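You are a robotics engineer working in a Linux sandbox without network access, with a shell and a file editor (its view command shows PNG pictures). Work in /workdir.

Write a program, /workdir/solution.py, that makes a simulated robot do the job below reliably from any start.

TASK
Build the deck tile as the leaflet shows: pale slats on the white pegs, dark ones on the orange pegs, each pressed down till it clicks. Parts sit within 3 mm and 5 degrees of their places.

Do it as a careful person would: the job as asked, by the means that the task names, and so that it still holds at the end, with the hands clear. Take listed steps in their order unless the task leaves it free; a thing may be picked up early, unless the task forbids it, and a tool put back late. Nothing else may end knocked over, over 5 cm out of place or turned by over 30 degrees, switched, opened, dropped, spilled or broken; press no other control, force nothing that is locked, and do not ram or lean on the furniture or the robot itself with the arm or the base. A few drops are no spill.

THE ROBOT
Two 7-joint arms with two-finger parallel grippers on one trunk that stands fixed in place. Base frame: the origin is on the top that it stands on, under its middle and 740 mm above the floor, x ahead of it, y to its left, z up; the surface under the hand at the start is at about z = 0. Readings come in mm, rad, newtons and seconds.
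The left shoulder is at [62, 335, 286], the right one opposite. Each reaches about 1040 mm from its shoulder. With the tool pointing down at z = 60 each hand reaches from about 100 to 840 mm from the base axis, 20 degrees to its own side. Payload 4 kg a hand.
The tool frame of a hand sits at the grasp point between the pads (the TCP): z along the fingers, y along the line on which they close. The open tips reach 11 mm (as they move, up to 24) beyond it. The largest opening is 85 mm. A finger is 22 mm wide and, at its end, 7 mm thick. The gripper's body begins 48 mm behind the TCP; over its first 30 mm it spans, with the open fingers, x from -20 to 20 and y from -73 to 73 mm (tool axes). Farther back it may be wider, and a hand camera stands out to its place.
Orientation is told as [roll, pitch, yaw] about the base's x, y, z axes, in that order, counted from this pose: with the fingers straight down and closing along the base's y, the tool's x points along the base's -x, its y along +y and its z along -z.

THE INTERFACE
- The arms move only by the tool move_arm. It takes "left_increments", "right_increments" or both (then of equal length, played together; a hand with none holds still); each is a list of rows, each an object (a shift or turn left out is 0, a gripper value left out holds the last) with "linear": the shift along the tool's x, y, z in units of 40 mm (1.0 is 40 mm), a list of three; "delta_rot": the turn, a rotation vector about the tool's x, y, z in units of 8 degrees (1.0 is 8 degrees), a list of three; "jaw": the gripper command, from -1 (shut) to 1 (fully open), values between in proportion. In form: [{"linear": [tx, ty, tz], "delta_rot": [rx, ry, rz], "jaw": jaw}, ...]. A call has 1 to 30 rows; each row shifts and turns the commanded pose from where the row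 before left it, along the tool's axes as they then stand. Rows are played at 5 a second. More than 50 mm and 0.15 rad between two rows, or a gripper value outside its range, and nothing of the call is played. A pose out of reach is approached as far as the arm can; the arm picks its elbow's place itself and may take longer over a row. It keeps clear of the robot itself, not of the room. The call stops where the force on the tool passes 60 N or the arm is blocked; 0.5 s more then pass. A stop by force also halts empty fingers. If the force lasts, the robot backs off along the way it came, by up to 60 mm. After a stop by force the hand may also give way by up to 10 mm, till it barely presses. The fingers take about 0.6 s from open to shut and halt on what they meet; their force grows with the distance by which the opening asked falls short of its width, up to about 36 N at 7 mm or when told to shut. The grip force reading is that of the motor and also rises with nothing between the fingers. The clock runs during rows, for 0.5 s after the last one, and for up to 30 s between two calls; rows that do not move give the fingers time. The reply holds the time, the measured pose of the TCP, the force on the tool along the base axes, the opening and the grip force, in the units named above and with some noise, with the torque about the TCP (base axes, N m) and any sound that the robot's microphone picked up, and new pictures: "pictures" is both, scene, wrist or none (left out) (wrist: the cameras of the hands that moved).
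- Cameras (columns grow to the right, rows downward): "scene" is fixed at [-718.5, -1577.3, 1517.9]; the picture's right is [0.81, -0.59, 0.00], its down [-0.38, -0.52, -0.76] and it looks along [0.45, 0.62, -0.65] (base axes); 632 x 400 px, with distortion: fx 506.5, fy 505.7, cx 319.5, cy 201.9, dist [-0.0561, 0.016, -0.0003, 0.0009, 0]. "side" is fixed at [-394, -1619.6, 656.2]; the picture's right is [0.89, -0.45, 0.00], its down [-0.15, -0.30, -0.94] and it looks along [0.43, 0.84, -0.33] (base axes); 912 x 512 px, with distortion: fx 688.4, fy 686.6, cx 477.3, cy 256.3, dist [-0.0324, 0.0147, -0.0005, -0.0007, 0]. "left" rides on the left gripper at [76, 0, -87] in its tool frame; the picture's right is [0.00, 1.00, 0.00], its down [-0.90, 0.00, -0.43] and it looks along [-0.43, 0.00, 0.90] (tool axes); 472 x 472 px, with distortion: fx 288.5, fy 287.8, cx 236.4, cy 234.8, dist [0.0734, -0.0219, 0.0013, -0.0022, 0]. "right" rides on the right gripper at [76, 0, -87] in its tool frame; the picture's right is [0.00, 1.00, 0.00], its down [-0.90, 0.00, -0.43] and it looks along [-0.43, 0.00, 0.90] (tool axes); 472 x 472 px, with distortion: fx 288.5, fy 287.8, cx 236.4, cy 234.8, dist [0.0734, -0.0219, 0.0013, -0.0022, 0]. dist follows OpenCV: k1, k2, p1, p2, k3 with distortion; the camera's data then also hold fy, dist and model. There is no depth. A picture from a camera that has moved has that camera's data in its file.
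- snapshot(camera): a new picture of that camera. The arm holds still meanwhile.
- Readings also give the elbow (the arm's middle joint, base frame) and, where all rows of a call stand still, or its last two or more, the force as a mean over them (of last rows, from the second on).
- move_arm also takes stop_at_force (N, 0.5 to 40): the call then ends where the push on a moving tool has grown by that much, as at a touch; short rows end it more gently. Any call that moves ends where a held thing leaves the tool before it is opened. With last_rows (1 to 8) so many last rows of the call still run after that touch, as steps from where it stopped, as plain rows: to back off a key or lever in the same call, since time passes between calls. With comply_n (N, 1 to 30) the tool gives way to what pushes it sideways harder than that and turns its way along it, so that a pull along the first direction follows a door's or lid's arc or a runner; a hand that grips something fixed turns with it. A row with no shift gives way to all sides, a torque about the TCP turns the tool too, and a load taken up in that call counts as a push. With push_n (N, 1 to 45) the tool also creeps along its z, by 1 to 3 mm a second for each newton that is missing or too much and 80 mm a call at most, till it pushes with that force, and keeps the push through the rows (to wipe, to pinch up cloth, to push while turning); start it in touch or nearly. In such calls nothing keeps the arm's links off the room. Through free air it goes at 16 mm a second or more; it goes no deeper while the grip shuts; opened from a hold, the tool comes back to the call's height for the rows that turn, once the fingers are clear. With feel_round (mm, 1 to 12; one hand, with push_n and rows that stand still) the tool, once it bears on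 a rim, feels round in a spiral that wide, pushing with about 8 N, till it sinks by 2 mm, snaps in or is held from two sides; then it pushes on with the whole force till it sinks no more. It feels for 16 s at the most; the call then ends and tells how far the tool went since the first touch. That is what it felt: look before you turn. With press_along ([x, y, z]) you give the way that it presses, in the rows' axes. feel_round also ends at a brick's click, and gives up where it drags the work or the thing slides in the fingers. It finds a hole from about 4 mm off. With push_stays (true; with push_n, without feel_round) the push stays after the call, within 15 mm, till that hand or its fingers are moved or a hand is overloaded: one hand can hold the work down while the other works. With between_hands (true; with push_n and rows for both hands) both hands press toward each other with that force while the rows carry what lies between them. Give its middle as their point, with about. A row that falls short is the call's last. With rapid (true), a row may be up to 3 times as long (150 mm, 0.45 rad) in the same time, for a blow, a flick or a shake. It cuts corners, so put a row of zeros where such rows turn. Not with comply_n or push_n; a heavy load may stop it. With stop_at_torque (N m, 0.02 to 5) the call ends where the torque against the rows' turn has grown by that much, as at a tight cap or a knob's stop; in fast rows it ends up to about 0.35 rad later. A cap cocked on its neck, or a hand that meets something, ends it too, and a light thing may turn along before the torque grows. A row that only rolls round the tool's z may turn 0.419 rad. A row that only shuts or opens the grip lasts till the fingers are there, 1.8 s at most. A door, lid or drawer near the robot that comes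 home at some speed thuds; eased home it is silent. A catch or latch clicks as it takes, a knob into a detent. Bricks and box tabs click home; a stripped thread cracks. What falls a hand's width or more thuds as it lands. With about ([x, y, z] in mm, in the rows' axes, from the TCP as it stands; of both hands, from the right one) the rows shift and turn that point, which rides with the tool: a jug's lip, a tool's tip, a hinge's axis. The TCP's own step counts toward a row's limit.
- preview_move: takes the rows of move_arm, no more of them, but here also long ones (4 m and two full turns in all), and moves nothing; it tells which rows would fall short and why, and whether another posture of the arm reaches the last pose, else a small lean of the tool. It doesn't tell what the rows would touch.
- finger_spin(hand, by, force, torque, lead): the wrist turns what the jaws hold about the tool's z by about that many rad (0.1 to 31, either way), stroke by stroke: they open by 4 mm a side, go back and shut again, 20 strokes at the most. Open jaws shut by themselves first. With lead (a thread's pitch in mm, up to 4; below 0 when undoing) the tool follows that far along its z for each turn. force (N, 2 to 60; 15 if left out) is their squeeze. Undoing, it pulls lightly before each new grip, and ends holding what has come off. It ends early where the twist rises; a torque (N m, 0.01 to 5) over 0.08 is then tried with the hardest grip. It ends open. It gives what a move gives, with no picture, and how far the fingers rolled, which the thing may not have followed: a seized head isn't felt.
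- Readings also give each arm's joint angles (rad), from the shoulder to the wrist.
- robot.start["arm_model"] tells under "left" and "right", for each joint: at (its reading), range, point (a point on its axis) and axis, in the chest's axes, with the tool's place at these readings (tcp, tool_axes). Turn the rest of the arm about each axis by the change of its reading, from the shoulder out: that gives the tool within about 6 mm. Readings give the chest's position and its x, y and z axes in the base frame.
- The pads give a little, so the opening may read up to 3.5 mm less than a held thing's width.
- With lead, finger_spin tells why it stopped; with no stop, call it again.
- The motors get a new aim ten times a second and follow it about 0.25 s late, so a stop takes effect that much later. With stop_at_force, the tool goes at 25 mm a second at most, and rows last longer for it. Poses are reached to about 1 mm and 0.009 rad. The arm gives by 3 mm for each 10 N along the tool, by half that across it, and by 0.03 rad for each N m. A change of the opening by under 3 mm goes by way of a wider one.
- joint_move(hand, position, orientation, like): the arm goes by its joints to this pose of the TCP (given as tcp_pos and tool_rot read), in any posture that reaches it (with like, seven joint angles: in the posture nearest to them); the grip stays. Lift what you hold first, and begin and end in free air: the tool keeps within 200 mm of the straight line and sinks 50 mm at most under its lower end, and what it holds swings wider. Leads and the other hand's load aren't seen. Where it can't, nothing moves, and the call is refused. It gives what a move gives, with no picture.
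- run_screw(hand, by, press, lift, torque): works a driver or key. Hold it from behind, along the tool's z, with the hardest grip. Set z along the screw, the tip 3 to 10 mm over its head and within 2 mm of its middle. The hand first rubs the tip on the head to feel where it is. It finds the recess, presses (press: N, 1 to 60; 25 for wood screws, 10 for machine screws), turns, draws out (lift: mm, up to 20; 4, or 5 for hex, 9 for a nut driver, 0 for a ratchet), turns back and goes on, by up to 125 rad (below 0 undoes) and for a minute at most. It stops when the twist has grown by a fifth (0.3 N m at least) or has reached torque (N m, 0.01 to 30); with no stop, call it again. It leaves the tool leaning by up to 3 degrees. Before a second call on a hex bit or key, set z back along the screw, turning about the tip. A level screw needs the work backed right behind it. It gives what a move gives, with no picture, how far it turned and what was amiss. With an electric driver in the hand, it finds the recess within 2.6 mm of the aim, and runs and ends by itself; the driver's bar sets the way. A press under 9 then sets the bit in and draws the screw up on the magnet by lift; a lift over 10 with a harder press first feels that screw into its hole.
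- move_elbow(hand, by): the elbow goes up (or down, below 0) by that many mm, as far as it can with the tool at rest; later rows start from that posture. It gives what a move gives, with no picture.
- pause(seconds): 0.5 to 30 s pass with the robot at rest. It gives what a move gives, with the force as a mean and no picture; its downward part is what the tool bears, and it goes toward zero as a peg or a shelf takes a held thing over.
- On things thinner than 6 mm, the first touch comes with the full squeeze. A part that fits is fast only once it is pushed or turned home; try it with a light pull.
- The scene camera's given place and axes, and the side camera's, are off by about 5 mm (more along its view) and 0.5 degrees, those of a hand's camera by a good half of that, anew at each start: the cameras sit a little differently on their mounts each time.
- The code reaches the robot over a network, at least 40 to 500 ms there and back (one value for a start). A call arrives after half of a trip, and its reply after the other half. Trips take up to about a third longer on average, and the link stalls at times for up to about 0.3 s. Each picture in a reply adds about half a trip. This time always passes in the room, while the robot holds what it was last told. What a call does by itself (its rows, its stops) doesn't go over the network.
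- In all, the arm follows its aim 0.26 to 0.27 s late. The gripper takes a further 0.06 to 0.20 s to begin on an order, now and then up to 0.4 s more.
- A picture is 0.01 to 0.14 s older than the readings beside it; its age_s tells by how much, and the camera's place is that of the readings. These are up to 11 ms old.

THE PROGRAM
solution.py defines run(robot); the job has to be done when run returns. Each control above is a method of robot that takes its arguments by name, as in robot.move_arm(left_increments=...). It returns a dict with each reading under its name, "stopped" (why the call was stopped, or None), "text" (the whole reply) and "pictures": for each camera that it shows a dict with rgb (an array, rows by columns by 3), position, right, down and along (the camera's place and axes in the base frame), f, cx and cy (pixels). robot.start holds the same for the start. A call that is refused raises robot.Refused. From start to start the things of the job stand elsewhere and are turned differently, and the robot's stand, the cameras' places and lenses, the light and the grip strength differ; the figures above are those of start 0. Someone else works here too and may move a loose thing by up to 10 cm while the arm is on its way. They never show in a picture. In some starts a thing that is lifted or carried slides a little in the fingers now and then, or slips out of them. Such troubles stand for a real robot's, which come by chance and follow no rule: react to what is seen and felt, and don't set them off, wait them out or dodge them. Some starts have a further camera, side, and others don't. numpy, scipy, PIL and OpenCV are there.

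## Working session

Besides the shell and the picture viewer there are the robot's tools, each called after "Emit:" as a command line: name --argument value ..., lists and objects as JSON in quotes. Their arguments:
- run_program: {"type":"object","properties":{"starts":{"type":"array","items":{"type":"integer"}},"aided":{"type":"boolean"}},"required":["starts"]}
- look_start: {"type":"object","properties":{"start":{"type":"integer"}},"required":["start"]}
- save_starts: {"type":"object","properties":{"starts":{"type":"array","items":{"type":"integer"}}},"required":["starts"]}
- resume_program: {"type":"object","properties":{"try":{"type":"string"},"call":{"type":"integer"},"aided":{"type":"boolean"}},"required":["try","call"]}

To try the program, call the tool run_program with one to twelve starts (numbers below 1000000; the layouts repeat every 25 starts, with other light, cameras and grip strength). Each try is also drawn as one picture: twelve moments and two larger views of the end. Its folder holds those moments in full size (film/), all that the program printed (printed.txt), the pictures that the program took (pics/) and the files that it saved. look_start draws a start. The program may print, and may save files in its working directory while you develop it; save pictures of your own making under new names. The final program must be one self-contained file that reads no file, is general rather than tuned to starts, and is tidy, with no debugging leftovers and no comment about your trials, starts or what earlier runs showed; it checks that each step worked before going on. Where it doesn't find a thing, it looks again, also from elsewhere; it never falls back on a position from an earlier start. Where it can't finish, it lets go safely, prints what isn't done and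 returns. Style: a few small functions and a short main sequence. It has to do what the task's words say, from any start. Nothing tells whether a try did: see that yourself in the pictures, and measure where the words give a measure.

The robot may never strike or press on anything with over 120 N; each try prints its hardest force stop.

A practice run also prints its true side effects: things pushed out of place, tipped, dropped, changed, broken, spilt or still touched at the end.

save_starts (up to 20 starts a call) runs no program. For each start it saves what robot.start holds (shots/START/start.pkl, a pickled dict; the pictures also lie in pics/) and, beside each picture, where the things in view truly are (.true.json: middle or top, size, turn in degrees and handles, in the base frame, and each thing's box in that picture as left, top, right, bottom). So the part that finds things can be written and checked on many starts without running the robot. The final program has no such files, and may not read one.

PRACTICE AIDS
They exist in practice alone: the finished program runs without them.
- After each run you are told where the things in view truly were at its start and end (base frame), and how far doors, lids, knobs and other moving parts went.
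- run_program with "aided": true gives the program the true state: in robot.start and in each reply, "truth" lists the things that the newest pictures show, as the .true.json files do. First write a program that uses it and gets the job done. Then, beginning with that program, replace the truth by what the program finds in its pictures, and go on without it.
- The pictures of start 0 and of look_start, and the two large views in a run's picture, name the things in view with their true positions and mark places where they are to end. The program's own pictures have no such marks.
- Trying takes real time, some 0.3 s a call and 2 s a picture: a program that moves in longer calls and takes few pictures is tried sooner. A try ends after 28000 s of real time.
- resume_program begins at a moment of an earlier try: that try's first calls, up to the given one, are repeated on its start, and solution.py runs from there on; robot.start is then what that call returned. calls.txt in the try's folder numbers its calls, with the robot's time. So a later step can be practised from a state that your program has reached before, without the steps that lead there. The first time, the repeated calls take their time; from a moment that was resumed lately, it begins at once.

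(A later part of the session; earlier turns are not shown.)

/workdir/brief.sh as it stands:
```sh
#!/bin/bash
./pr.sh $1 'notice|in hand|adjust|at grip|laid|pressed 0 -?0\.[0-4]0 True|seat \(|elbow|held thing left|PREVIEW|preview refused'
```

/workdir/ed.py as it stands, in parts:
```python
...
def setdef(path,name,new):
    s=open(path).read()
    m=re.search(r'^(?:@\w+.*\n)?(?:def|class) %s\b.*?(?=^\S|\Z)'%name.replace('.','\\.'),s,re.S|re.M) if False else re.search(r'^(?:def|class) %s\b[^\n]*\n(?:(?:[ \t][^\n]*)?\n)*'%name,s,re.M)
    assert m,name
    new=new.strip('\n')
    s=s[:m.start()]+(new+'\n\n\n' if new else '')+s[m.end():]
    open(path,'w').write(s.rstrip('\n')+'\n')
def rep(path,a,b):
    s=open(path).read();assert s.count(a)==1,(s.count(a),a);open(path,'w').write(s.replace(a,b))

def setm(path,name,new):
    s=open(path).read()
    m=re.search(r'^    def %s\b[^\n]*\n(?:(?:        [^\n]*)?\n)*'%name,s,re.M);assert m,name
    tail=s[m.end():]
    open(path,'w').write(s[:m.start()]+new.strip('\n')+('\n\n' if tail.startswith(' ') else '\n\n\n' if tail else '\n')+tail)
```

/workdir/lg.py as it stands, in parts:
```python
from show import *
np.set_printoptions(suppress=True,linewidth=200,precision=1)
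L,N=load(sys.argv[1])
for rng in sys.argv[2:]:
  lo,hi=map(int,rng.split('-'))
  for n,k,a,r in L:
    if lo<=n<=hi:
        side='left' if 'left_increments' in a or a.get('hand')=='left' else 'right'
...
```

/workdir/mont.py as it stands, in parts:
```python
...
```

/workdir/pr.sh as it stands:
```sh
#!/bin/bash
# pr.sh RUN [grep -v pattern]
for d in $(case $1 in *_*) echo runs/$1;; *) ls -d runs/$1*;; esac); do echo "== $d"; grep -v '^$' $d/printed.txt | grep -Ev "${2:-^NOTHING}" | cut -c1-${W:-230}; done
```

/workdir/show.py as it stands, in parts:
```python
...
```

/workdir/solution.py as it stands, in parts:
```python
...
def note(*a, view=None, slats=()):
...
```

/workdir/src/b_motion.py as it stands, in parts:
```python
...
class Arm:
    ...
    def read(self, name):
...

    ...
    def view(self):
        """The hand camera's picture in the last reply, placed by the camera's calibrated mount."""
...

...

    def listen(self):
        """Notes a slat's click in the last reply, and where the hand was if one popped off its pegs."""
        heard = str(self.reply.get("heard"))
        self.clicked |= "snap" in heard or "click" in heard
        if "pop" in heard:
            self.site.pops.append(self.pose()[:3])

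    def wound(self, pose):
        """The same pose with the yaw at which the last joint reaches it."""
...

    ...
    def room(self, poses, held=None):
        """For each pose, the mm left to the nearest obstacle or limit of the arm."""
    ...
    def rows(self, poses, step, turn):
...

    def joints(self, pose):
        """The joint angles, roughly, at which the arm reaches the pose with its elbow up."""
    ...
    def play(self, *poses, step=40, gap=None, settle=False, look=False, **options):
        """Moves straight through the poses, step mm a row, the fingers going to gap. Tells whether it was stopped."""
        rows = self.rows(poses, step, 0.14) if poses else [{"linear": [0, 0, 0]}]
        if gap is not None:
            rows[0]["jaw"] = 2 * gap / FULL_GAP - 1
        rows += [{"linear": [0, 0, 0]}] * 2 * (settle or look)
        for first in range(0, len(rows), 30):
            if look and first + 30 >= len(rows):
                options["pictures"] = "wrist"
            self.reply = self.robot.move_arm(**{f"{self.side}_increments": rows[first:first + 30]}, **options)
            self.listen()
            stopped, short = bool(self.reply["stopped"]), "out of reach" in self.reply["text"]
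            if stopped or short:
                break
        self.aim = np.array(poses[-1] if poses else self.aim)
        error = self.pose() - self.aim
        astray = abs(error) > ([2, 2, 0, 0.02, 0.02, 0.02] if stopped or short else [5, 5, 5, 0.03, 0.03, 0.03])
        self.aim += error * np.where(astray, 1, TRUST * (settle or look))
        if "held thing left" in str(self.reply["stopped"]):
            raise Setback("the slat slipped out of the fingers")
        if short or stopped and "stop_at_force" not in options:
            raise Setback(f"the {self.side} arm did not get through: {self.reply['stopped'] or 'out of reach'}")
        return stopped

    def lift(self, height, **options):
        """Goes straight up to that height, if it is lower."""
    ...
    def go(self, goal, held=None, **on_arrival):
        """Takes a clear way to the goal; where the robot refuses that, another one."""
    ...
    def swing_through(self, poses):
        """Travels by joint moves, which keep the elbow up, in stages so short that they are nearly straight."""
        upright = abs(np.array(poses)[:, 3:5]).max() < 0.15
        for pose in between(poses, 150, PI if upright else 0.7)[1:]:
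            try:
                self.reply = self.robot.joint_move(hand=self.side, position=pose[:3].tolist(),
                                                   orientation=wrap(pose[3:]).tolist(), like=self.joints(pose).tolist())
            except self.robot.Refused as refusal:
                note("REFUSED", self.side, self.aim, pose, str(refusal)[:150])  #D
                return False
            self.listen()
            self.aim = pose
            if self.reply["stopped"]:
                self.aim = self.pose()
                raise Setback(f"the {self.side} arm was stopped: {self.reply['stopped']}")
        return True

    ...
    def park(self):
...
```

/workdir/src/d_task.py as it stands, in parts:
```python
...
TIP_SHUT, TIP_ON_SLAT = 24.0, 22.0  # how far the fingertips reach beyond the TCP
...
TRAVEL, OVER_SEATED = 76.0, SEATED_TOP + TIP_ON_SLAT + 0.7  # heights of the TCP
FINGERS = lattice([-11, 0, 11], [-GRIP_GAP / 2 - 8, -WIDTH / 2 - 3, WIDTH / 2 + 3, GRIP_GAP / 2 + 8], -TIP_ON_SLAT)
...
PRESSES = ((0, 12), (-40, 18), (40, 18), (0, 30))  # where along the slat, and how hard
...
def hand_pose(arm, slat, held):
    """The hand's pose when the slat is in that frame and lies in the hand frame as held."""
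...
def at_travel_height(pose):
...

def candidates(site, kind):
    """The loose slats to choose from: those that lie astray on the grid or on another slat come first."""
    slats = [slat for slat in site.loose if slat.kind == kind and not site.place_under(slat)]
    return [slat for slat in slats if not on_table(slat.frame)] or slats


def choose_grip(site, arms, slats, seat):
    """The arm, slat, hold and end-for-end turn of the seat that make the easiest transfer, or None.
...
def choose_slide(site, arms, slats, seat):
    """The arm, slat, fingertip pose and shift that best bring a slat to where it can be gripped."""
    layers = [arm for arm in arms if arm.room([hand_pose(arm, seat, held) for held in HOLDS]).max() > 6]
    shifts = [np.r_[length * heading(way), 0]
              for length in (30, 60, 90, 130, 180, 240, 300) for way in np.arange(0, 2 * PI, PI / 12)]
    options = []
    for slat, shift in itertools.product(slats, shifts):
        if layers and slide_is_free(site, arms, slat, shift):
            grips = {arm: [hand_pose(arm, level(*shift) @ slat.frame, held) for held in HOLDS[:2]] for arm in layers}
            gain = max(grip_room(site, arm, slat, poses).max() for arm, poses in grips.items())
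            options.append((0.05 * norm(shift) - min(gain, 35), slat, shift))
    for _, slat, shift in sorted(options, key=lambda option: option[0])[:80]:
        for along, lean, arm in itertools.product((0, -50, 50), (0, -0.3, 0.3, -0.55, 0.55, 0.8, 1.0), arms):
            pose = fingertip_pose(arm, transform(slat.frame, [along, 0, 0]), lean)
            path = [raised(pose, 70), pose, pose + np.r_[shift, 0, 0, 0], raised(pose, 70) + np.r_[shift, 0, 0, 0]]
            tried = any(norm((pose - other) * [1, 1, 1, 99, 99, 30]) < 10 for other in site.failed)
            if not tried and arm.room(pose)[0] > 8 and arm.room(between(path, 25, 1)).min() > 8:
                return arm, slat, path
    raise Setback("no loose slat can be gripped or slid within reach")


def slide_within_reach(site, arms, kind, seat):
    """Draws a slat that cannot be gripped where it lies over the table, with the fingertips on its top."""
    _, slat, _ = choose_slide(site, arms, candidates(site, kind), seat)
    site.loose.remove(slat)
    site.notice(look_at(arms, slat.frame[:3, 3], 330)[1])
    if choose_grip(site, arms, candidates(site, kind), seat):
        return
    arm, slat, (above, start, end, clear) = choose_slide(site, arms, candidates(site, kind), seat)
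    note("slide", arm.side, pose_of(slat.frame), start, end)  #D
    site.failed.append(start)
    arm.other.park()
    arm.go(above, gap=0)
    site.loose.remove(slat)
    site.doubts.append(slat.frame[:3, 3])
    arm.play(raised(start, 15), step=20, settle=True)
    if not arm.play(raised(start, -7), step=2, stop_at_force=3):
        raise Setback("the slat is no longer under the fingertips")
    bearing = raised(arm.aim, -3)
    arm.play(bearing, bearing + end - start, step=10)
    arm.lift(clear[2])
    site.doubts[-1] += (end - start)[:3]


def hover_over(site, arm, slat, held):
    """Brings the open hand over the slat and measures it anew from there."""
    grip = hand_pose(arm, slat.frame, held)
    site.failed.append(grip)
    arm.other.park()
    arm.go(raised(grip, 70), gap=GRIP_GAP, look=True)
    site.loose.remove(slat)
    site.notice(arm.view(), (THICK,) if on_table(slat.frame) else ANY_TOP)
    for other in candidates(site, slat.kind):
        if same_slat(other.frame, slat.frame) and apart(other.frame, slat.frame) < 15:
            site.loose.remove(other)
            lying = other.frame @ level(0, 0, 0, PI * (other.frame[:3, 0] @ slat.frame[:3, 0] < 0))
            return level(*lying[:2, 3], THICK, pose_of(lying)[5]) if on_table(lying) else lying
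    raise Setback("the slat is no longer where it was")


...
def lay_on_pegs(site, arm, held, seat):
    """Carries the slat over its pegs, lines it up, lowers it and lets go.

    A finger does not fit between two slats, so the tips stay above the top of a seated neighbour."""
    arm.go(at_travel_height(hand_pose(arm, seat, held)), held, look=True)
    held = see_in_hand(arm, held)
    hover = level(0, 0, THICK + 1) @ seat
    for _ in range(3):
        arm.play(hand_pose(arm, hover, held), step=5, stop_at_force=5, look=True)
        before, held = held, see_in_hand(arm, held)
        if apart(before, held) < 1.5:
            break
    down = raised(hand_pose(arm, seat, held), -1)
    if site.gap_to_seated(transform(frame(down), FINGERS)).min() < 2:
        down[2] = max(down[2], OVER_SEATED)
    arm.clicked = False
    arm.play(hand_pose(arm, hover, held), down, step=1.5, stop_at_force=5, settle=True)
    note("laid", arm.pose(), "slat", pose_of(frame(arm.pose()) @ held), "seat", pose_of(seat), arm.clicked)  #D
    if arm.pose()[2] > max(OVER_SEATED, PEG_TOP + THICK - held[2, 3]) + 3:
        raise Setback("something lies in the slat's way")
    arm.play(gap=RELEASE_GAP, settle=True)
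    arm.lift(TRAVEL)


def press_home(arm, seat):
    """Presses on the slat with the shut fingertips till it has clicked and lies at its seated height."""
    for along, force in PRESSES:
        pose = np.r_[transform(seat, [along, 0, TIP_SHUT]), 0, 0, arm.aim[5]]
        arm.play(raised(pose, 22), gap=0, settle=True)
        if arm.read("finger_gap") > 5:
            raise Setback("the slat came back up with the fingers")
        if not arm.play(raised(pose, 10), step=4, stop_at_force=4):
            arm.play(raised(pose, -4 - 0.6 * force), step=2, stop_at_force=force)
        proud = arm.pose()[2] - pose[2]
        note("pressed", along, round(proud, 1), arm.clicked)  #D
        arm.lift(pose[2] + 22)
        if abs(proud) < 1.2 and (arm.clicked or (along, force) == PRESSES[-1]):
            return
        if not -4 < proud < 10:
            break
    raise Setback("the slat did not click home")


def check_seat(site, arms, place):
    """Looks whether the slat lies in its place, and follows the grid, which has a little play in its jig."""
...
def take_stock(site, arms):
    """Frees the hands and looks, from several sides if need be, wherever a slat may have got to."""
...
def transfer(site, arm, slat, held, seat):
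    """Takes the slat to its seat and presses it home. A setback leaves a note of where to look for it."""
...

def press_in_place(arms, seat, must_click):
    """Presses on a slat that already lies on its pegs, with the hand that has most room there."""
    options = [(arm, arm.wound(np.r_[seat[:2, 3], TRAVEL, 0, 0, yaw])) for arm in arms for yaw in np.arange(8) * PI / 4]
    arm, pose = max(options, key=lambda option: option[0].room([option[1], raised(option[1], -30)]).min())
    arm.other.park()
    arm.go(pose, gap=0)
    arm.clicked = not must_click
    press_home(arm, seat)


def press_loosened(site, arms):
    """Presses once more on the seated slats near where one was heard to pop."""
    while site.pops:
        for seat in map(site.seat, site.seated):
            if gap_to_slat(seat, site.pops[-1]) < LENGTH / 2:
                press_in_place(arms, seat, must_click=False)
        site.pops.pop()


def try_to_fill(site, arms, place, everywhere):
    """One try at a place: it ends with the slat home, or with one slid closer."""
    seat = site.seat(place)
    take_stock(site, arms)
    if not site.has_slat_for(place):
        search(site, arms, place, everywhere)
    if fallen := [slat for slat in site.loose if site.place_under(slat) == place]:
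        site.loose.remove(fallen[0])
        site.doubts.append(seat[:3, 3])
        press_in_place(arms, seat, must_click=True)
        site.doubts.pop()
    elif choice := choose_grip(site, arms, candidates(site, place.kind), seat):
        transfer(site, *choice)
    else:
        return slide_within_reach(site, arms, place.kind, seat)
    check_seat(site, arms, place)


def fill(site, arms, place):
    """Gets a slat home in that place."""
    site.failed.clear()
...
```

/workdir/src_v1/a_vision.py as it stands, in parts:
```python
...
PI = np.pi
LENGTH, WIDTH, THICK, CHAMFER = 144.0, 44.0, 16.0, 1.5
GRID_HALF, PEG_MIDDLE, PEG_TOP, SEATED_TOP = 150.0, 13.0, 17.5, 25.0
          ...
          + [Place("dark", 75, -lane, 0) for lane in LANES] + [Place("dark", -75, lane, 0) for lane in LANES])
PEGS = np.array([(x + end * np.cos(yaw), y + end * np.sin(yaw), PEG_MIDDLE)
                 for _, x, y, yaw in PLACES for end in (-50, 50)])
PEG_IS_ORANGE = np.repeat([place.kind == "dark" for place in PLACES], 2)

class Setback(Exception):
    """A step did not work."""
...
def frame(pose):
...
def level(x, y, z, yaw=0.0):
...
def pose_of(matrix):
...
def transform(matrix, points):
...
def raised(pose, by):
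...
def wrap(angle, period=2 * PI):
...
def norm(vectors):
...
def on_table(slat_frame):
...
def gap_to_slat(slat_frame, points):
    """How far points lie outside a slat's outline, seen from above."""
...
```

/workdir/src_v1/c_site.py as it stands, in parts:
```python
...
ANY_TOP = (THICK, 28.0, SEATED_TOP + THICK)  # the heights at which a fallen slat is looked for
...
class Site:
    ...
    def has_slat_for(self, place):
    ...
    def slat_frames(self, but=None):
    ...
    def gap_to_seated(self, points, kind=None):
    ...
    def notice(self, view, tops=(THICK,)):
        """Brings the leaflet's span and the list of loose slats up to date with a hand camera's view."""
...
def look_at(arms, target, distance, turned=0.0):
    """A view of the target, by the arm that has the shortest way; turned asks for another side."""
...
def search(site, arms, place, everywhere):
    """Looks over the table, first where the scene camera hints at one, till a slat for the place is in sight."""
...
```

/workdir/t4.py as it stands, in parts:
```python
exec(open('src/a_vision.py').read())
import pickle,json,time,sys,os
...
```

Emit:
run_program --starts '[21,24,15,33,38,20,2,6]' --aided true

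```text
start 21: the program ran to its end; ended at 492 s after 231 calls; force stops 0; side effects: none; picture: runs/013_start21/film.png
truly, at the start (base frame, mm): pale tile slat middle [241.0, 149.0, 8.0], turned -9.0 degrees; pale tile slat middle [156.0, 239.0, 8.0], turned 170.0 degrees; pale tile slat middle [288.0, 345.0, 8.0], turned -174.0 degrees; pale tile slat middle [431.0, 149.0, 8.0], turned 15.0 degrees; pale tile slat middle [403.0, 246.0, 8.0], turned -1.0 degrees; pale tile slat middle [535.0, 320.0, 8.0], turned 76.0 degrees; dark tile slat middle [234.0, -317.0, 8.0], turned 76.0 degrees; dark tile slat middle [188.0, -398.0, 8.0], turned -89.0 degrees; dark tile slat middle [193.0, -517.0, 8.0], turned -134.0 degrees; dark tile slat middle [414.0, -310.0, 8.0], turned -102.0 degrees; dark tile slat middle [374.0, -450.0, 8.0], turned 3.0 degrees; dark tile slat middle [506.0, -459.0, 8.0], turned 12.0 degrees; leaflet middle [636.0, -85.0, 133.0], turned -90.0 degrees; tile grid middle [350.0, -85.0, 9.0], turned -90.0 degrees
truly, at the end (base frame, mm): pale tile slat middle [475.0, -11.0, 17.0], turned -90.0 degrees; pale tile slat middle [375.0, -11.0, 17.0], turned 90.0 degrees; pale tile slat middle [275.0, -160.0, 17.0], turned -90.0 degrees; pale tile slat middle [425.0, -11.0, 17.0], turned 90.0 degrees; pale tile slat middle [225.0, -160.0, 17.0], turned -90.0 degrees; pale tile slat middle [328.0, -160.0, 22.0], turned 93.0 degrees; dark tile slat middle [234.0, -317.0, 8.0], turned 76.0 degrees; dark tile slat middle [188.0, -398.0, 8.0], turned -89.0 degrees; dark tile slat middle [193.0, -517.0, 8.0], turned -134.0 degrees; dark tile slat middle [414.0, -310.0, 8.0], turned -102.0 degrees; dark tile slat middle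 [374.0, -450.0, 8.0], turned 3.0 degrees; dark tile slat middle [506.0, -459.0, 8.0], turned 12.0 degrees

start 24: the program ran to its end; ended at 856 s after 452 calls; force stops 0; side effects: none; picture: runs/013_start24/film.png
truly, at the start (base frame, mm): pale tile slat middle [144.0, 52.0, 8.0], turned 168.0 degrees; pale tile slat middle [354.0, 58.0, 8.0], turned 161.0 degrees; pale tile slat middle [52.0, 210.0, 8.0], turned 178.0 degrees; pale tile slat middle [481.0, 90.0, 8.0], turned -96.0 degrees; pale tile slat middle [382.0, 324.0, 8.0], turned -146.0 degrees; pale tile slat middle [621.0, 167.0, 8.0], turned -106.0 degrees; dark tile slat middle [229.0, -406.0, 8.0], turned -89.0 degrees; dark tile slat middle [152.0, -472.0, 8.0], turned -85.0 degrees; dark tile slat middle [264.0, -648.0, 8.0], turned -93.0 degrees; dark tile slat middle [416.0, -413.0, 8.0], turned -73.0 degrees; dark tile slat middle [445.0, -514.0, 8.0], turned -89.0 degrees; dark tile slat middle [525.0, -676.0, 8.0], turned 108.0 degrees; tile grid middle [350.0, -185.0, 9.0], turned -90.0 degrees; leaflet middle [639.0, -213.0, 133.0], turned -88.0 degrees
truly, at the end (base frame, mm): pale tile slat middle [474.0, -109.0, 17.0], turned 90.0 degrees; pale tile slat middle [275.0, -260.0, 17.0], turned 90.0 degrees; pale tile slat middle [374.0, -110.0, 17.0], turned 91.0 degrees; pale tile slat middle [424.0, -109.0, 17.0], turned -90.0 degrees; pale tile slat middle [325.0, -260.0, 17.0], turned -90.0 degrees; pale tile slat middle [225.0, -260.0, 17.0], turned -90.0 degrees; dark tile slat middle [274.0, -110.0, 17.0], turned -90.0 degrees; dark tile slat middle [274.0, -60.0, 17.0], turned -90.0 degrees; dark tile slat middle [275.0, -160.0, 17.0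], turned -90.0 degrees; dark tile slat middle [425.0, -259.0, 17.0], turned -90.0 degrees; dark tile slat middle [425.0, -309.0, 17.0], turned -90.0 degrees; dark tile slat middle [425.0, -209.0, 17.0], turned 90.0 degrees

start 15: the program ran to its end; ended at 869 s after 415 calls; force stops 0; side effects: none; picture: runs/013_start15/film.png
truly, at the start (base frame, mm): pale tile slat middle [154.0, 445.0, 8.0], turned -15.0 degrees; pale tile slat middle [248.0, 524.0, 8.0], turned -2.0 degrees; pale tile slat middle [248.0, 646.0, 8.0], turned 38.0 degrees; pale tile slat middle [351.0, 441.0, 8.0], turned -18.0 degrees; pale tile slat middle [436.0, 547.0, 8.0], turned 9.0 degrees; pale tile slat middle [416.0, 702.0, 8.0], turned 160.0 degrees; dark tile slat middle [136.0, -60.0, 8.0], turned -103.0 degrees; dark tile slat middle [353.0, -141.0, 8.0], turned -115.0 degrees; dark tile slat middle [111.0, -193.0, 8.0], turned 92.0 degrees; dark tile slat middle [428.0, -4.0, 8.0], turned 79.0 degrees; dark tile slat middle [433.0, -285.0, 8.0], turned 117.0 degrees; dark tile slat middle [561.0, -156.0, 8.0], turned -100.0 degrees; tile grid middle [350.0, 215.0, 9.0], turned -90.0 degrees; leaflet middle [640.0, 237.0, 133.0], turned -91.0 degrees
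truly, at the end (base frame, mm): pale tile slat middle [224.0, 141.0, 17.0], turned -90.0 degrees; pale tile slat middle [374.0, 291.0, 17.0], turned -90.0 degrees; pale tile slat middle [324.0, 141.0, 17.0], turned 90.0 degrees; pale tile slat middle [424.0, 291.0, 17.0], turned -90.0 degrees; pale tile slat middle [474.0, 291.0, 17.0], turned 90.0 degrees; pale tile slat middle [274.0, 141.0, 17.0], turned 90.0 degrees; dark tile slat middle [274.0, 291.0, 17.0], turned -90.0 degrees; dark tile slat middle [274.0, 341.0, 17.0], turned -90.0 degrees; dark tile slat middle [424.0, 191.0, 17.0], turned 90.0 degrees; dark tile slat middle [424.0, 141.0, 17.0], turned 90.0 degrees; dark tile slat middle [274.0, 241.0, 17.0], turned 90.0 degrees; dark tile slat middle [424.0, 91.0, 17.0], turned -90.0 degrees; long side slat middle [378.0, -775.0, 31.0], turned -90.0 degrees; long side slat middle [326.0, -775.0, 31.0], turned -90.0 degrees; long side slat middle [274.0, -775.0, 31.0], turned -90.0 degrees; handle bar middle [460.0, -775.0, 9.0], turned -89.0 degrees

start 33: the program ran to its end; ended at 886 s after 415 calls; force stops 0; side effects: none; picture: runs/013_start33/film.png
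truly, at the start (base frame, mm): pale tile slat middle [240.0, -36.0, 8.0], turned 86.0 degrees; pale tile slat middle [-29.0, 159.0, 8.0], turned 133.0 degrees; pale tile slat middle [298.0, -201.0, 8.0], turned 118.0 degrees; pale tile slat middle [250.0, 146.0, 8.0], turned 83.0 degrees; pale tile slat middle [164.0, 200.0, 8.0], turned 97.0 degrees; pale tile slat middle [89.0, 132.0, 8.0], turned 85.0 degrees; dark tile slat middle [602.0, -247.0, 8.0], turned -2.0 degrees; dark tile slat middle [717.0, -77.0, 8.0], turned -169.0 degrees; dark tile slat middle [863.0, -159.0, 8.0], turned 118.0 degrees; dark tile slat middle [734.0, 123.0, 8.0], turned -3.0 degrees; dark tile slat middle [858.0, 248.0, 8.0], turned -176.0 degrees; dark tile slat middle [978.0, 26.0, 8.0], turned -79.0 degrees; leaflet middle [485.0, 336.0, 133.0], turned 0.0 degrees; tile grid middle [485.0, 50.0, 9.0], turned 0.0 degrees
truly, at the end (base frame, mm): pale tile slat middle [410.0, 126.0, 17.0], turned -180.0 degrees; pale tile slat middle [560.0, 26.0, 17.0], turned 180.0 degrees; pale tile slat middle [560.0, -74.0, 17.0], turned -180.0 degrees; pale tile slat middle [560.0, -24.0, 17.0], turned 0.0 degrees; pale tile slat middle [410.0, 76.0, 17.0], turned 180.0 degrees; pale tile slat middle [410.0, 176.0, 17.0], turned 0.0 degrees; dark tile slat middle [560.0, 126.0, 17.0], turned 0.0 degrees; dark tile slat middle [410.0, -24.0, 17.0], turned 180.0 degrees; dark tile slat middle [360.0, -24.0, 17.0], turned 180.0 degrees; dark tile slat middle [610.0, 126.0, 17.0], turned 0.0 degrees; dark tile slat middle [510.0, 126.0, 17.0], turned 180.0 degrees; dark tile slat middle [460.0, -24.0, 17.0], turned 0.0 degrees; leaflet middle [485.0, 336.0, 133.0], turned 0.0 degrees

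start 38: the program ran to its end; ended at 829 s after 436 calls; force stops 0; side effects: none; picture: runs/013_start38/film.png
truly, at the start (base frame, mm): pale tile slat middle [254.0, 141.0, 8.0], turned 167.0 degrees; pale tile slat middle [257.0, 249.0, 8.0], turned -1.0 degrees; pale tile slat middle [413.0, 396.0, 8.0], turned -72.0 degrees; pale tile slat middle [424.0, 140.0, 8.0], turned 2.0 degrees; pale tile slat middle [486.0, 212.0, 8.0], turned -3.0 degrees; pale tile slat middle [571.0, 340.0, 8.0], turned 91.0 degrees; dark tile slat middle [457.0, -604.0, 8.0], turned 42.0 degrees; dark tile slat middle [176.0, -411.0, 8.0], turned -87.0 degrees; dark tile slat middle [127.0, -567.0, 8.0], turned -45.0 degrees; dark tile slat middle [230.0, -319.0, 8.0], turned 85.0 degrees; dark tile slat middle [443.0, -305.0, 8.0], turned -85.0 degrees; dark tile slat middle [541.0, -446.0, 8.0], turned 159.0 degrees; leaflet middle [639.0, -65.0, 133.0], turned -90.0 degrees; tile grid middle [350.0, -85.0, 9.0], turned -90.0 degrees
truly, at the end (base frame, mm): pale tile slat middle [425.0, -10.0, 17.0], turned 90.0 degrees; pale tile slat middle [225.0, -160.0, 17.0], turned 90.0 degrees; pale tile slat middle [325.0, -160.0, 17.0], turned -90.0 degrees; pale tile slat middle [375.0, -10.0, 17.0], turned 90.0 degrees; pale tile slat middle [275.0, -160.0, 17.0], turned -90.0 degrees; pale tile slat middle [475.0, -9.0, 17.0], turned 90.0 degrees; dark tile slat middle [275.0, -10.0, 17.0], turned 90.0 degrees; dark tile slat middle [275.0, -60.0, 17.0], turned -90.0 degrees; dark tile slat middle [275.0, 40.0, 17.0], turned -90.0 degrees; dark tile slat middle [425.0, -160.0, 17.0], turned 90.0 degrees; dark tile slat middle [425.0, -210.0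, 17.0], turned -90.0 degrees; dark tile slat middle [425.0, -110.0, 17.0], turned 90.0 degrees

start 20: the program ran to its end; ended at 756 s after 412 calls; force stops 0; side effects: none; picture: runs/013_start20/film.png
truly, at the start (base frame, mm): pale tile slat middle [275.0, 449.0, 8.0], turned -8.0 degrees; pale tile slat middle [283.0, 531.0, 8.0], turned 0.0 degrees; pale tile slat middle [131.0, 611.0, 8.0], turned -121.0 degrees; pale tile slat middle [444.0, 460.0, 8.0], turned 1.0 degrees; pale tile slat middle [472.0, 539.0, 8.0], turned 7.0 degrees; pale tile slat middle [350.0, 691.0, 8.0], turned -149.0 degrees; dark tile slat middle [247.0, -9.0, 8.0], turned -90.0 degrees; dark tile slat middle [255.0, -87.0, 8.0], turned -82.0 degrees; dark tile slat middle [94.0, -160.0, 8.0], turned 171.0 degrees; dark tile slat middle [431.0, -14.0, 8.0], turned -106.0 degrees; dark tile slat middle [525.0, -112.0, 8.0], turned -79.0 degrees; dark tile slat middle [485.0, -237.0, 8.0], turned 63.0 degrees; tile grid middle [350.0, 215.0, 9.0], turned -90.0 degrees; leaflet middle [635.0, 201.0, 133.0], turned -90.0 degrees
truly, at the end (base frame, mm): pale tile slat middle [275.0, 141.0, 17.0], turned -90.0 degrees; pale tile slat middle [375.0, 291.0, 17.0], turned -90.0 degrees; pale tile slat middle [225.0, 141.0, 17.0], turned -90.0 degrees; pale tile slat middle [425.0, 291.0, 17.0], turned 90.0 degrees; pale tile slat middle [475.0, 291.0, 17.0], turned 90.0 degrees; pale tile slat middle [325.0, 141.0, 17.0], turned -90.0 degrees; dark tile slat middle [425.0, 91.0, 17.0], turned -90.0 degrees; dark tile slat middle [425.0, 191.0, 17.0], turned -90.0 degrees; dark tile slat middle [275.0, 341.0, 17.0], turned 90.0 degrees; dark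 tile slat middle [425.0, 141.0, 17.0], turned -90.0 degrees; dark tile slat middle [275.0, 291.0, 17.0], turned -90.0 degrees; dark tile slat middle [275.0, 241.0, 17.0], turned 90.0 degrees; long side slat middle [378.0, -775.0, 31.0], turned -90.0 degrees; long side slat middle [326.0, -775.0, 31.0], turned -90.0 degrees; long side slat middle [274.0, -775.0, 31.0], turned -90.0 degrees; handle bar middle [460.0, -775.0, 9.0], turned -89.0 degrees

start 2: the program ran to its end; ended at 668 s after 362 calls; force stops 0; side effects: none; picture: runs/013_start2/film.png
truly, at the start (base frame, mm): pale tile slat middle [332.0, 442.0, 8.0], turned -11.0 degrees; pale tile slat middle [149.0, 507.0, 8.0], turned 9.0 degrees; pale tile slat middle [212.0, 699.0, 8.0], turned 90.0 degrees; pale tile slat middle [585.0, 685.0, 8.0], turned -99.0 degrees; pale tile slat middle [547.0, 568.0, 8.0], turned 1.0 degrees; pale tile slat middle [359.0, 638.0, 8.0], turned -73.0 degrees; dark tile slat middle [153.0, -8.0, 8.0], turned -94.0 degrees; dark tile slat middle [165.0, -97.0, 8.0], turned 89.0 degrees; dark tile slat middle [324.0, -217.0, 8.0], turned -165.0 degrees; dark tile slat middle [405.0, -8.0, 8.0], turned -79.0 degrees; dark tile slat middle [505.0, -87.0, 8.0], turned -90.0 degrees; dark tile slat middle [472.0, -190.0, 8.0], turned 90.0 degrees; tile grid middle [350.0, 215.0, 9.0], turned -90.0 degrees; leaflet middle [634.0, 178.0, 133.0], turned -91.0 degrees
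truly, at the end (base frame, mm): pale tile slat middle [424.0, 290.0, 17.0], turned -90.0 degrees; pale tile slat middle [224.0, 140.0, 17.0], turned 90.0 degrees; pale tile slat middle [324.0, 140.0, 17.0], turned 90.0 degrees; pale tile slat middle [374.0, 290.0, 17.0], turned -90.0 degrees; pale tile slat middle [274.0, 140.0, 17.0], turned 90.0 degrees; pale tile slat middle [474.0, 290.0, 17.0], turned -90.0 degrees; dark tile slat middle [274.0, 240.0, 17.0], turned -90.0 degrees; dark tile slat middle [274.0, 340.0, 17.0], turned 90.0 degrees; dark tile slat middle [274.0, 290.0, 17.0], turned -90.0 degrees; dark tile slat middle [424.0, 140.0, 17.0], turned -90.0 degrees; dark tile slat middle [424.0, 90.0, 17.0], turned -90.0 degrees; dark tile slat middle [424.0, 190.0, 17.0], turned 90.0 degrees; long side slat middle [378.0, -775.0, 31.0], turned -90.0 degrees; long side slat middle [326.0, -775.0, 31.0], turned -90.0 degrees; long side slat middle [274.0, -775.0, 31.0], turned -90.0 degrees; handle bar middle [460.0, -775.0, 9.0], turned -89.0 degrees

start 6: the program ran to its end; ended at 911 s after 423 calls; force stops 0; side effects: none; picture: runs/013_start6/film.png
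truly, at the start (base frame, mm): pale tile slat middle [226.0, 232.0, 8.0], turned -1.0 degrees; pale tile slat middle [192.0, 512.0, 8.0], turned 13.0 degrees; pale tile slat middle [246.0, 397.0, 8.0], turned 166.0 degrees; pale tile slat middle [393.0, 235.0, 8.0], turned 7.0 degrees; pale tile slat middle [491.0, 333.0, 8.0], turned 2.0 degrees; pale tile slat middle [448.0, 441.0, 8.0], turned -5.0 degrees; dark tile slat middle [243.0, -202.0, 8.0], turned -97.0 degrees; dark tile slat middle [335.0, -331.0, 8.0], turned -99.0 degrees; dark tile slat middle [233.0, -469.0, 8.0], turned 159.0 degrees; dark tile slat middle [430.0, -201.0, 8.0], turned -110.0 degrees; dark tile slat middle [629.0, -331.0, 8.0], turned -18.0 degrees; dark tile slat middle [428.0, -507.0, 8.0], turned 93.0 degrees; leaflet middle [639.0, -11.0, 133.0], turned -91.0 degrees; tile grid middle [350.0, 15.0, 9.0], turned -90.0 degrees
truly, at the end (base frame, mm): pale tile slat middle [275.0, -59.0, 17.0], turned -90.0 degrees; pale tile slat middle [325.0, -59.0, 17.0], turned 90.0 degrees; pale tile slat middle [225.0, -59.0, 17.0], turned 90.0 degrees; pale tile slat middle [475.0, 91.0, 17.0], turned 90.0 degrees; pale tile slat middle [375.0, 91.0, 17.0], turned 90.0 degrees; pale tile slat middle [425.0, 91.0, 17.0], turned -90.0 degrees; dark tile slat middle [425.0, -109.0, 17.0], turned -90.0 degrees; dark tile slat middle [425.0, -9.0, 17.0], turned -90.0 degrees; dark tile slat middle [275.0, 141.0, 17.0], turned 90.0 degrees; dark tile slat middle [425.0, -59.0, 17.0], turned -90.0 degrees; dark tile slat middle [275.0, 91.0, 17.0], turned 90.0 degrees; dark tile slat middle [275.0, 41.0, 17.0], turned 90.0 degrees
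```

```bash
cd /workdir; ./brief.sh 013 | grep -v '^cpu\|slide' | cut -c1-190 | head -70
```

```text
== runs/013_start15
#48 136s SETBACK [424.2 289.6 75.6|-0.1 0.1 90.0] 0.00 None 
#163 373s SETBACK [403.2 399.3 76.1|0.1 0.1 129.0] 0.10 None 
#222 500s SETBACK [424.0 140.2 76.0|0.1 0.0 179.8] 0.10 None 
Done: all 12 slats are clicked home.
== runs/013_start2
Done: all 12 slats are clicked home.
== runs/013_start20
#67 160s SETBACK [472.3 538.2 26.3|-0.1 -0.2 186.5] 60.40 None 
Slat 2: the slat is not between the fingers.
Done: all 12 slats are clicked home.
== runs/013_start21
#208 449s pressed 0 5.80 False 
#212 456s pressed -40 8.60 False 
#216 463s pressed 40 3.00 False 
#220 470s pressed 0 5.50 False 
#221 471s SETBACK [325.2 -159.8 70.5|0.0 0.0 90.0] 0.20 None 
Slat 6: the slat did not click home.
Slat 6: no loose slat can be gripped or slid within reach.
Slat 6: no loose slat can be gripped or slid within reach.
Slat 6: no loose slat can be gripped or slid within reach.
Slat 6: no loose slat can be gripped or slid within reach.
Slat 6: no loose slat can be gripped or slid within reach.
Slat 6: no loose slat can be gripped or slid within reach.
Slat 6: no loose slat can be gripped or slid within reach.
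Slat 6: no loose slat can be gripped or slid within reach.
Slat 6: no loose slat can be gripped or slid within reach.
Slat 6: no loose slat can be gripped or slid within reach.
Slat 6: no loose slat can be gripped or slid within reach.
Not done: slat 6 could not be fitted; 7 of the 12 slats are not fitted.
== runs/013_start24
#62 146s SETBACK [354.3 57.5 25.5|0.1 -0.1 161.0] 60.40 None 
Slat 2: the slat is not between the fingers.
#210 406s SETBACK [367.6 178.7 75.8|0.1 0.2 48.3] 0.00 None 
#272 513s SETBACK [446.1 -483.4 76.3|-0.3 0.0 181.5] 0.00 None 
#341 646s SETBACK [329.3 -307.0 76.1|0.0 0.1 180.7] 0.00 None 
#422 797s SETBACK [344.2 -387.8 75.9|0.1 -0.1 178.6] 0.00 None 
Done: all 12 slats are clicked home.
== runs/013_start33
Done: all 12 slats are clicked home.
== runs/013_start38
#50 132s SETBACK [400.1 139.8 96.1|0.0 -0.3 2.0] 60.30 None 
Slat 1: the slat is no longer where it was.
#59 156s SETBACK [423.8 139.2 75.4|0.1 0.0 182.6] 0.00 None 
#407 772s SETBACK [221.4 -328.4 76.2|-0.2 0.1 183.3] 0.30 None 
Done: all 12 slats are clicked home.
== runs/013_start6
#44 126s SETBACK [370.7 232.7 95.9|-0.1 0.9 186.1] 60.30 None 
Slat 1: the slat is no longer where it was.
#56 169s SETBACK [392.4 235.0 35.8|-0.1 0.0 187.3] 60.50 None 
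Slat 1: the slat is not between the fingers.
Done: all 12 slats are clicked home.
```

```bash
cd /workdir && ./pr.sh 013_start21 | sed -n '/#19[0-9] /,/#23/p' | cut -c1-220 | head -24; python3 lg.py 013_start21 199-209 | cut -c1-170; ./pr.sh 013_start15 | grep -A6 "#48 " | cut -c1-200;  python3 show.py 013_start21:201,202,223,224,225
```

```text
#192 419s notice [-210.  210.] ((p [534.7 320.0 16.7|-0.0 -0.0 76.2])) 
#194 424s at grip left [534.6 320.1 24.7|0.1 0.0 76.2] [0.1 0.2 -8.8|-0.1 -0.0 -0.0] 0.07  TRUE [535.0, 320.0, 8.0] 76.0 0
#201 436s in hand [-0.2 0.6 -9.1|-0.1 -0.5 0.0] 0.06 at [323.3 -160.7 67.0|-0.2 -0.5 90.2]  TRUE [324.0, -160.0, 59.0] 90.0 0
#202 439s in hand [-0.0 0.6 -8.8|-0.2 -0.2 -0.0] 0.08 at [323.5 -160.1 42.1|-0.0 0.2 90.0]  TRUE [324.0, -160.0, 34.0] 90.0 0
#203 441s laid [325.8 -160.1 47.9|0.1 0.4 90.1] slat [325.2 -160.2 39.1|-0.0 0.2 90.0] seat [324.4 -160.2 25.0|0.0 0.0 89.9] False 
#208 449s pressed 0 5.80 False 
#212 456s pressed -40 8.60 False 
#216 463s pressed 40 3.00 False 
#220 470s pressed 0 5.50 False 
#221 471s SETBACK [325.2 -159.8 70.5|0.0 0.0 90.0] 0.20 None 
Slat 6: the slat did not click home.
#225 477s notice [-210.  210.] ((p [328.1 -160.3 26.6|-0.0 -0.1 93.4])) 
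Slat 6: no loose slat can be gripped or slid within reach.
Slat 6: no loose slat can be gripped or slid within reach.
Slat 6: no loose slat can be gripped or slid within reach.
Slat 6: no loose slat can be gripped or slid within reach.
Slat 6: no loose slat can be gripped or slid within reach.
Slat 6: no loose slat can be gripped or slid within reach.
Slat 6: no loose slat can be gripped or slid within reach.
Slat 6: no loose slat can be gripped or slid within reach.
Slat 6: no loose slat can be gripped or slid within reach.
Slat 6: no loose slat can be gripped or slid within reach.
Slat 6: no loose slat can be gripped or slid within reach.
Not done: slat 6 could not be fitted; 7 of the 12 slats are not fitted.
199 _move l 0 dz0.0  433.1 [376.7, -41.1, 75.8] [ 0.  -0.2 86.3] F [-0.4, 1.1, -0.7] 43.8 37.9  
200 _move l 0 dz0.0  434.9 [324.1, -160.2, 75.5] [-0.3  0.  89.6] F [0.1, -0.6, -0.4] 43.8 37.2  
201 arm l 3 dz0.0  436.4 [323.8, -160.5, 76.1] [-0.2  0.  90.1] F [-0.4, 0.5, -0.6] 43.8 37.6  
202 arm l 7 dz-25.0 5 438.8 [324.1, -160.0, 50.9] [ 0.1  0.4 90.1] F [-1.0, -0.3, -0.9] 43.8 37.1  
203 arm l 6 dz-3.3 5 441.0 [325.8, -160.1, 47.9] [ 0.1  0.4 90.1] F [-0.6, -0.8, -0.3] 43.8 37.6  
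204 arm l 3 dz0.0  442.9 [325.8, -160.1, 47.9] [ 0.1  0.4 90. ] F [-0.4, 0.3, -0.2] 53.1 0.1  
205 arm l 2 dz28.1  444.1 [326.3, -160.4, 76.3] [ 0.1  0.4 90.1] F [0.2, -0.2, 0.2] 53.1 0.0  
206 arm l 3 dz-5.0  445.6 [324.9, -160.0, 71.8] [ 0.1 -0.3 90.1] F [0.2, 0.4, -0.5] 0.2 30.3  
207 arm l 4 dz-12.6 4 447.2 [323.9, -160.8, 58.7] [ 0.1 -0.3 90.1] F [0.8, -0.2, 0.4] 0.2 30.0  
208 arm l 11 dz-21.2 12 449.4 [325.1, -160.5, 54.8] [ 0.1  0.  90.1] F [0.5, 0.6, -0.1] 0.2 30.4  stopped in row 7 (left hand): the force on the tool changed 
209 arm l 1 dz16.2  450.4 [323.7, -160.2, 70.3] [ 0.1  0.  90.1] F [-0.1, -0.7, 0.8] 0.2 30.9  

#48 136s STOPPED stopped (left hand): the held thing left the tool; the commanded pose is now the measured one 
#48 136s SETBACK [424.2 289.6 75.6|-0.1 0.1 90.0] 0.00 None 
Slat 1: the left arm was stopped: stopped (left hand): the held thing left the tool; the commanded pose is now the measured one.
#51 141s notice [-185.  240.] ((p [435.3 547.2 16.6|0.1 -0.3 8.9]) (p [411.6 330.1 35.4|-5.7 3.7 114.4])) 
#53 147s notice [-185.  240.] ((p [411.3 329.6 32.3|-12.4 1.0 114.7])) 
#55 152s at grip left [409.0 329.0 41.6|-12.4 1.1 114.5] [-0.2 0.1 -10.5|-0.2 -0.6 -0.0] 0.35  TRUE [414.0, 330.0, 22.0] -65.0 15
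#60 161s in hand [-0.1 0.6 -11.1|-1.3 -1.0 0.1] 0.16 at [424.0 290.8 65.0|-1.3 -1.1 90.2]  TRUE [425.0, 291.0, 57.0] -90.0 2
#61 163s in hand [-0.1 0.6 -11.0|-1.8 -1.1 0.1] 0.07 at [424.0 290.6 41.9|-0.4 0.1 90.2]  TRUE [424.0, 290.0, 33.0] -90.0 1
```

View /workdir/a.png

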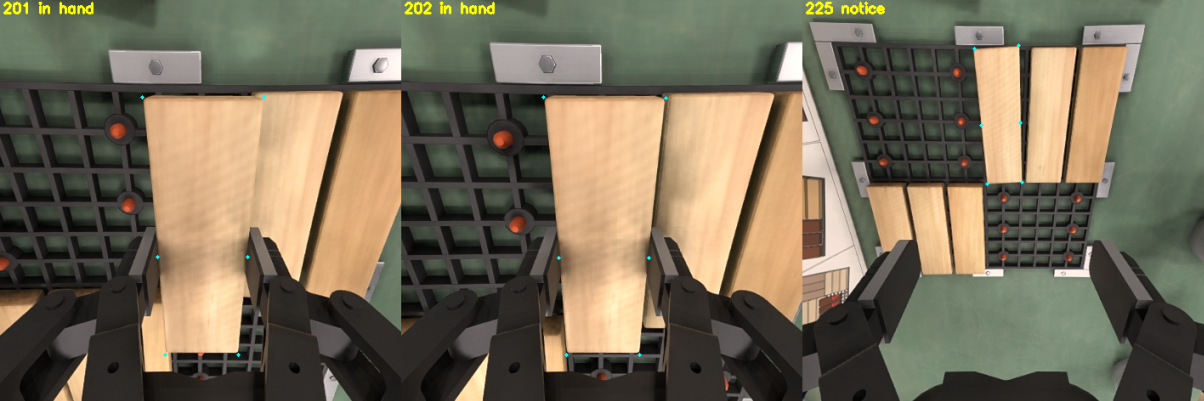

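```bash
cd /workdir && grep -h "pressed" runs/0{09,10,11,13}*/printed.txt | grep -Ev "pressed 0 -?0\.[0-9]0 True" | tr '\n' ';'; echo; python3 - <<'E'
from ed import *
P='src/a_vision.py'
rep(P,'''PEGS = np.array([(x + end * np.cos(yaw), y + end * np.sin(yaw), PEG_MIDDLE)
                 for _, x, y, yaw in PLACES for end in (-50, 50)])
''','''SOCKETS = np.array([(-50.0, 0, 0), (50.0, 0, 0)])
PEGS = np.array([(x + end * np.cos(yaw), y + end * np.sin(yaw), PEG_MIDDLE)
                 for _, x, y, yaw in PLACES for end in SOCKETS[:, 0]])
''')
P='src/c_site.py'
setm(P,'place_under','''
    def worst_peg(self, slat, place):
        """The peg of that place which the slat misses by most, and the shift that brings its socket there."""
        pegs = transform(self.seat(place), SOCKETS)
        sockets = transform(slat.frame, SOCKETS * np.sign(slat.frame[:3, 0] @ (pegs[1] - pegs[0])))
        return max(zip(pegs, (pegs - sockets) * [1, 1, 0]), key=lambda pair: norm(pair[1]))

    def place_under(self, slat):
        """The empty place in which a loose slat lies, or nearly, if any."""
        return next((place for place in PLACES if place.kind == slat.kind and place not in self.seated
                     and norm(self.worst_peg(slat, place)[1]) < 12), None)
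''')
P='src/d_task.py'
setdef(P,'slide_within_reach','''
def drag(site, arm, slat, start, shift):
    """Sets the shut fingertips on the slat, at about the start pose, and draws it along."""
    site.loose.remove(slat)
    site.doubts.append(slat.frame[:3, 3])
    arm.play(raised(start, 15), step=20, settle=True)
    if not arm.play(raised(start, -8), step=2, stop_at_force=3):
        raise Setback("the slat is no longer under the fingertips")
    bearing = raised(arm.aim, -3)
    arm.play(bearing, bearing + np.r_[shift, 0, 0, 0], step=min(10, norm(shift) / 3))
    arm.lift(start[2] + 70)
    site.doubts[-1] += shift


def slide_within_reach(site, arms, kind, seat):
    """Draws a slat that cannot be gripped where it lies over the table."""
    slat = choose_slide(site, arms, candidates(site, kind), seat)[1]
    site.loose.remove(slat)
    site.notice(look_at(arms, slat.frame[:3, 3], 330)[1], likely_tops(slat))
    if not choose_grip(site, arms, candidates(site, kind), seat):
        arm, slat, start, shift = choose_slide(site, arms, candidates(site, kind), seat)
        note("slide", arm.side, pose_of(slat.frame), start, shift.round())  #D
        site.failed.append(start)
        arm.other.park()
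        arm.go(raised(start, 70), gap=0)
        drag(site, arm, slat, start, shift)


def reach_over(arms, point):
    """Brings the hand that has most room there over a point of the grid, shut. Gives its arm."""
    options = [(arm, arm.wound(np.r_[point[:2], TRAVEL, 0, 0, yaw])) for arm in arms for yaw in np.arange(8) * PI / 4]
    arm, pose = max(options, key=lambda option: option[0].room([option[1], raised(option[1], -30)]).min())
    arm.other.park()
    arm.go(raised(pose, 20), gap=0)
    return arm


def ease_onto_pegs(site, arms, slat, peg, shift):
    """Draws a slat that rests on top of a peg along, till its socket drops over that peg."""
    note("ease", pose_of(slat.frame), peg.round(), shift.round(1))  #D
    arm = reach_over(arms, peg)
    drag(site, arm, slat, np.r_[(peg - shift / 2)[:2], PEG_TOP + THICK + TIP_SHUT, arm.aim[3:]], shift)
''')
rep(P,'''                return arm, slat, path
''','''                return arm, slat, pose, shift
''')
rep(P,'''site.notice(arm.view(), (THICK,) if on_table(slat.frame) else ANY_TOP)''','site.notice(arm.view(), likely_tops(slat))')
rep(P,'''def candidates(site, kind):''','''def likely_tops(slat):
    return (THICK,) if on_table(slat.frame) else ANY_TOP


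def candidates(site, kind):''')
setdef(P,'press_in_place','''
def press_where_it_lies(site, arms, slat, seat):
    """Presses home a slat that is already on its pegs."""
    site.loose.remove(slat)
    site.doubts.append(seat[:3, 3])
    arm = reach_over(arms, seat[:3, 3])
    arm.clicked = False
    press_home(arm, seat)
    site.doubts.pop()
''')
rep(P,'''                press_in_place(arms, seat, must_click=False)
''','''                press_home(reach_over(arms, seat[:3, 3]), seat, PRESSES[-1:])
''')
setdef(P,'press_home','''
def press_home(arm, seat, presses=PRESSES):
    """Presses on the slat with the shut fingertips till it has clicked, or is fast, and lies at its seated height."""
    for along, force in presses:
        pose = np.r_[transform(seat, [along, 0, TIP_SHUT]), 0, 0, arm.aim[5]]
        arm.play(raised(pose, 22), gap=0, settle=True)
        if arm.read("finger_gap") > 5:
            raise Setback("the slat came back up with the fingers")
        if not arm.play(raised(pose, 10), step=4, stop_at_force=4):
            arm.play(raised(pose, -4 - 0.6 * force), step=2, stop_at_force=force)
        proud = arm.pose()[2] - pose[2]
        note("pressed", along, round(proud, 1), arm.clicked)  #D
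        arm.lift(pose[2] + 22)
        if abs(proud) < 1.2 and (arm.clicked or (along, force) == presses[-1]):
            return
        if abs(proud) > 4:
            break
    raise Setback("the slat did not click home")
''')
setdef(P,'try_to_fill','''
def try_to_fill(site, arms, place, everywhere):
    """One try at a place: it ends with the slat home, or with one slid closer."""
    seat = site.seat(place)
    take_stock(site, arms)
    if not site.has_slat_for(place):
        search(site, arms, place, everywhere)
    fallen = {site.place_under(slat): slat for slat in site.loose if site.place_under(slat)}
    for under, slat in fallen.items():
        peg, shift = site.worst_peg(slat, under)
        if norm(shift) > 3:
            return ease_onto_pegs(site, arms, slat, peg, shift)
    if place in fallen:
        press_where_it_lies(site, arms, fallen[place], seat)
    elif choice := choose_grip(site, arms, candidates(site, place.kind), seat):
        transfer(site, *choice)
    else:
        return slide_within_reach(site, arms, place.kind, seat)
    check_seat(site, arms, place)
''')
rep(P,'''    if site.gap_to_seated(transform(frame(down), FINGERS)).min() < 2:
''','''    if any(gap_to_slat(other, transform(frame(down), FINGERS)).min() < 2 for other in site.slat_frames()):
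''')
rep(P,'so the tips stay above the top of a seated neighbour','so the tips stay above the top of a neighbour')
P='src/b_motion.py'
rep(P,'''        """Notes a slat's click in the last reply, and where the hand was if one popped off its pegs."""
        heard = str(self.reply.get("heard"))
        self.clicked |= "snap" in heard or "click" in heard
        if "pop" in heard:
            self.site.pops.append(self.pose()[:3])
''','''        """Keeps a reply, and heeds what it tells of a slat that clicked home, popped loose or slipped out."""
        self.reply, heard = reply, str(reply.get("heard"))
        self.clicked |= "snap" in heard or "click" in heard
        if "pop" in heard:
            self.site.pops.append(self.pose()[:3])
        if "held thing left" in str(reply["stopped"]):
            self.aim = self.wound(self.pose())
            raise Setback("the slat slipped out of the fingers")
''')
rep(P,'def listen(self):','def take(self, reply):')
rep(P,'''            self.reply = self.robot.move_arm(**{f"{self.side}_increments": rows[first:first + 30]}, **options)
            self.listen()
''','''            self.take(self.robot.move_arm(**{f"{self.side}_increments": rows[first:first + 30]}, **options))
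''')
rep(P,'''        if "held thing left" in str(self.reply["stopped"]):
            raise Setback("the slat slipped out of the fingers")
''','')
rep(P,'''                self.reply = self.robot.joint_move(hand=self.side, position=pose[:3].tolist(),
                                                   orientation=wrap(pose[3:]).tolist(), like=self.joints(pose).tolist())
''','''                self.take(self.robot.joint_move(hand=self.side, position=pose[:3].tolist(),
                                                orientation=wrap(pose[3:]).tolist(), like=self.joints(pose).tolist()))
''')
rep(P,'''            self.listen()
''','')
E
cat > src/y_faults.py <<'E'
_lay = lay_on_pegs
_done = set()
def lay_on_pegs(site, arm, held, seat):
    k = len(site.seated)
    if k in _done: return _lay(site, arm, held, seat)
    _done.add(k)
    rng = np.random.default_rng(int(abs(arm.robot.start["left_tcp_pos"][0]) * 10) + k + SEED)
    if MODE == "near":
        a, b = rng.choice([-1, 1]) * rng.uniform(4.5, 9), rng.choice([0, 0, 1]) * rng.uniform(-8, 8)
        if rng.random() < .5: a, b = b, a
        err = level(rng.choice([0, 0, 1]) * rng.uniform(-5, 5), (a + b) / 2, 0, (a - b) / 100)
        note("FAULT", pose_of(err))
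        return _lay(site, arm, held, seat @ err)
    for _ in range(50):
        err = level(*rng.uniform(-70, 70, 2), 0, rng.uniform(-0.7, 0.7))
        pose = at_travel_height(hand_pose(arm, seat @ err, held))
        if arm.room(pose, held)[0] > 20: break
    note("FAULT drop", pose_of(err))
    arm.go(pose, held)
    arm.play(gap=55, settle=True)
    arm.play(gap=0, settle=True)
    raise Setback("dropped on purpose")
E
python3 build.py && (echo 'MODE, SEED = "near", 0'; cat src/y_faults.py) >> solution.py
```

```text
#205 378s pressed 0 16.00 False ;#209 384s pressed -40 15.90 False ;#213 390s pressed 40 15.90 False ;#217 398s pressed 0 15.90 False ;#237 429s pressed 0 15.90 False ;#241 435s pressed -40 15.90 False ;#245 442s pressed 40 15.80 False ;#249 449s pressed 0 16.10 False ;#269 481s pressed 0 15.80 False ;#273 487s pressed -40 15.80 False ;#277 494s pressed 40 15.90 False ;#281 501s pressed 0 15.80 False ;#301 533s pressed 0 15.90 False ;#305 539s pressed -40 15.80 False ;#309 546s pressed 40 15.90 False ;#313 553s pressed 0 16.10 False ;#65 134s pressed 0 2.20 False ;#69 141s pressed -40 0.40 False ;#73 148s pressed 40 -0.30 False ;#77 155s pressed 0 -2.20 False ;#126 238s pressed 0 5.90 False ;#130 243s pressed -40 8.60 False ;#134 249s pressed 40 3.20 False ;#138 255s pressed 0 5.70 False ;#208 449s pressed 0 5.80 False ;#212 456s pressed -40 8.60 False ;#216 463s pressed 40 3.00 False ;#220 470s pressed 0 5.50 False ;
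1184 lines
```

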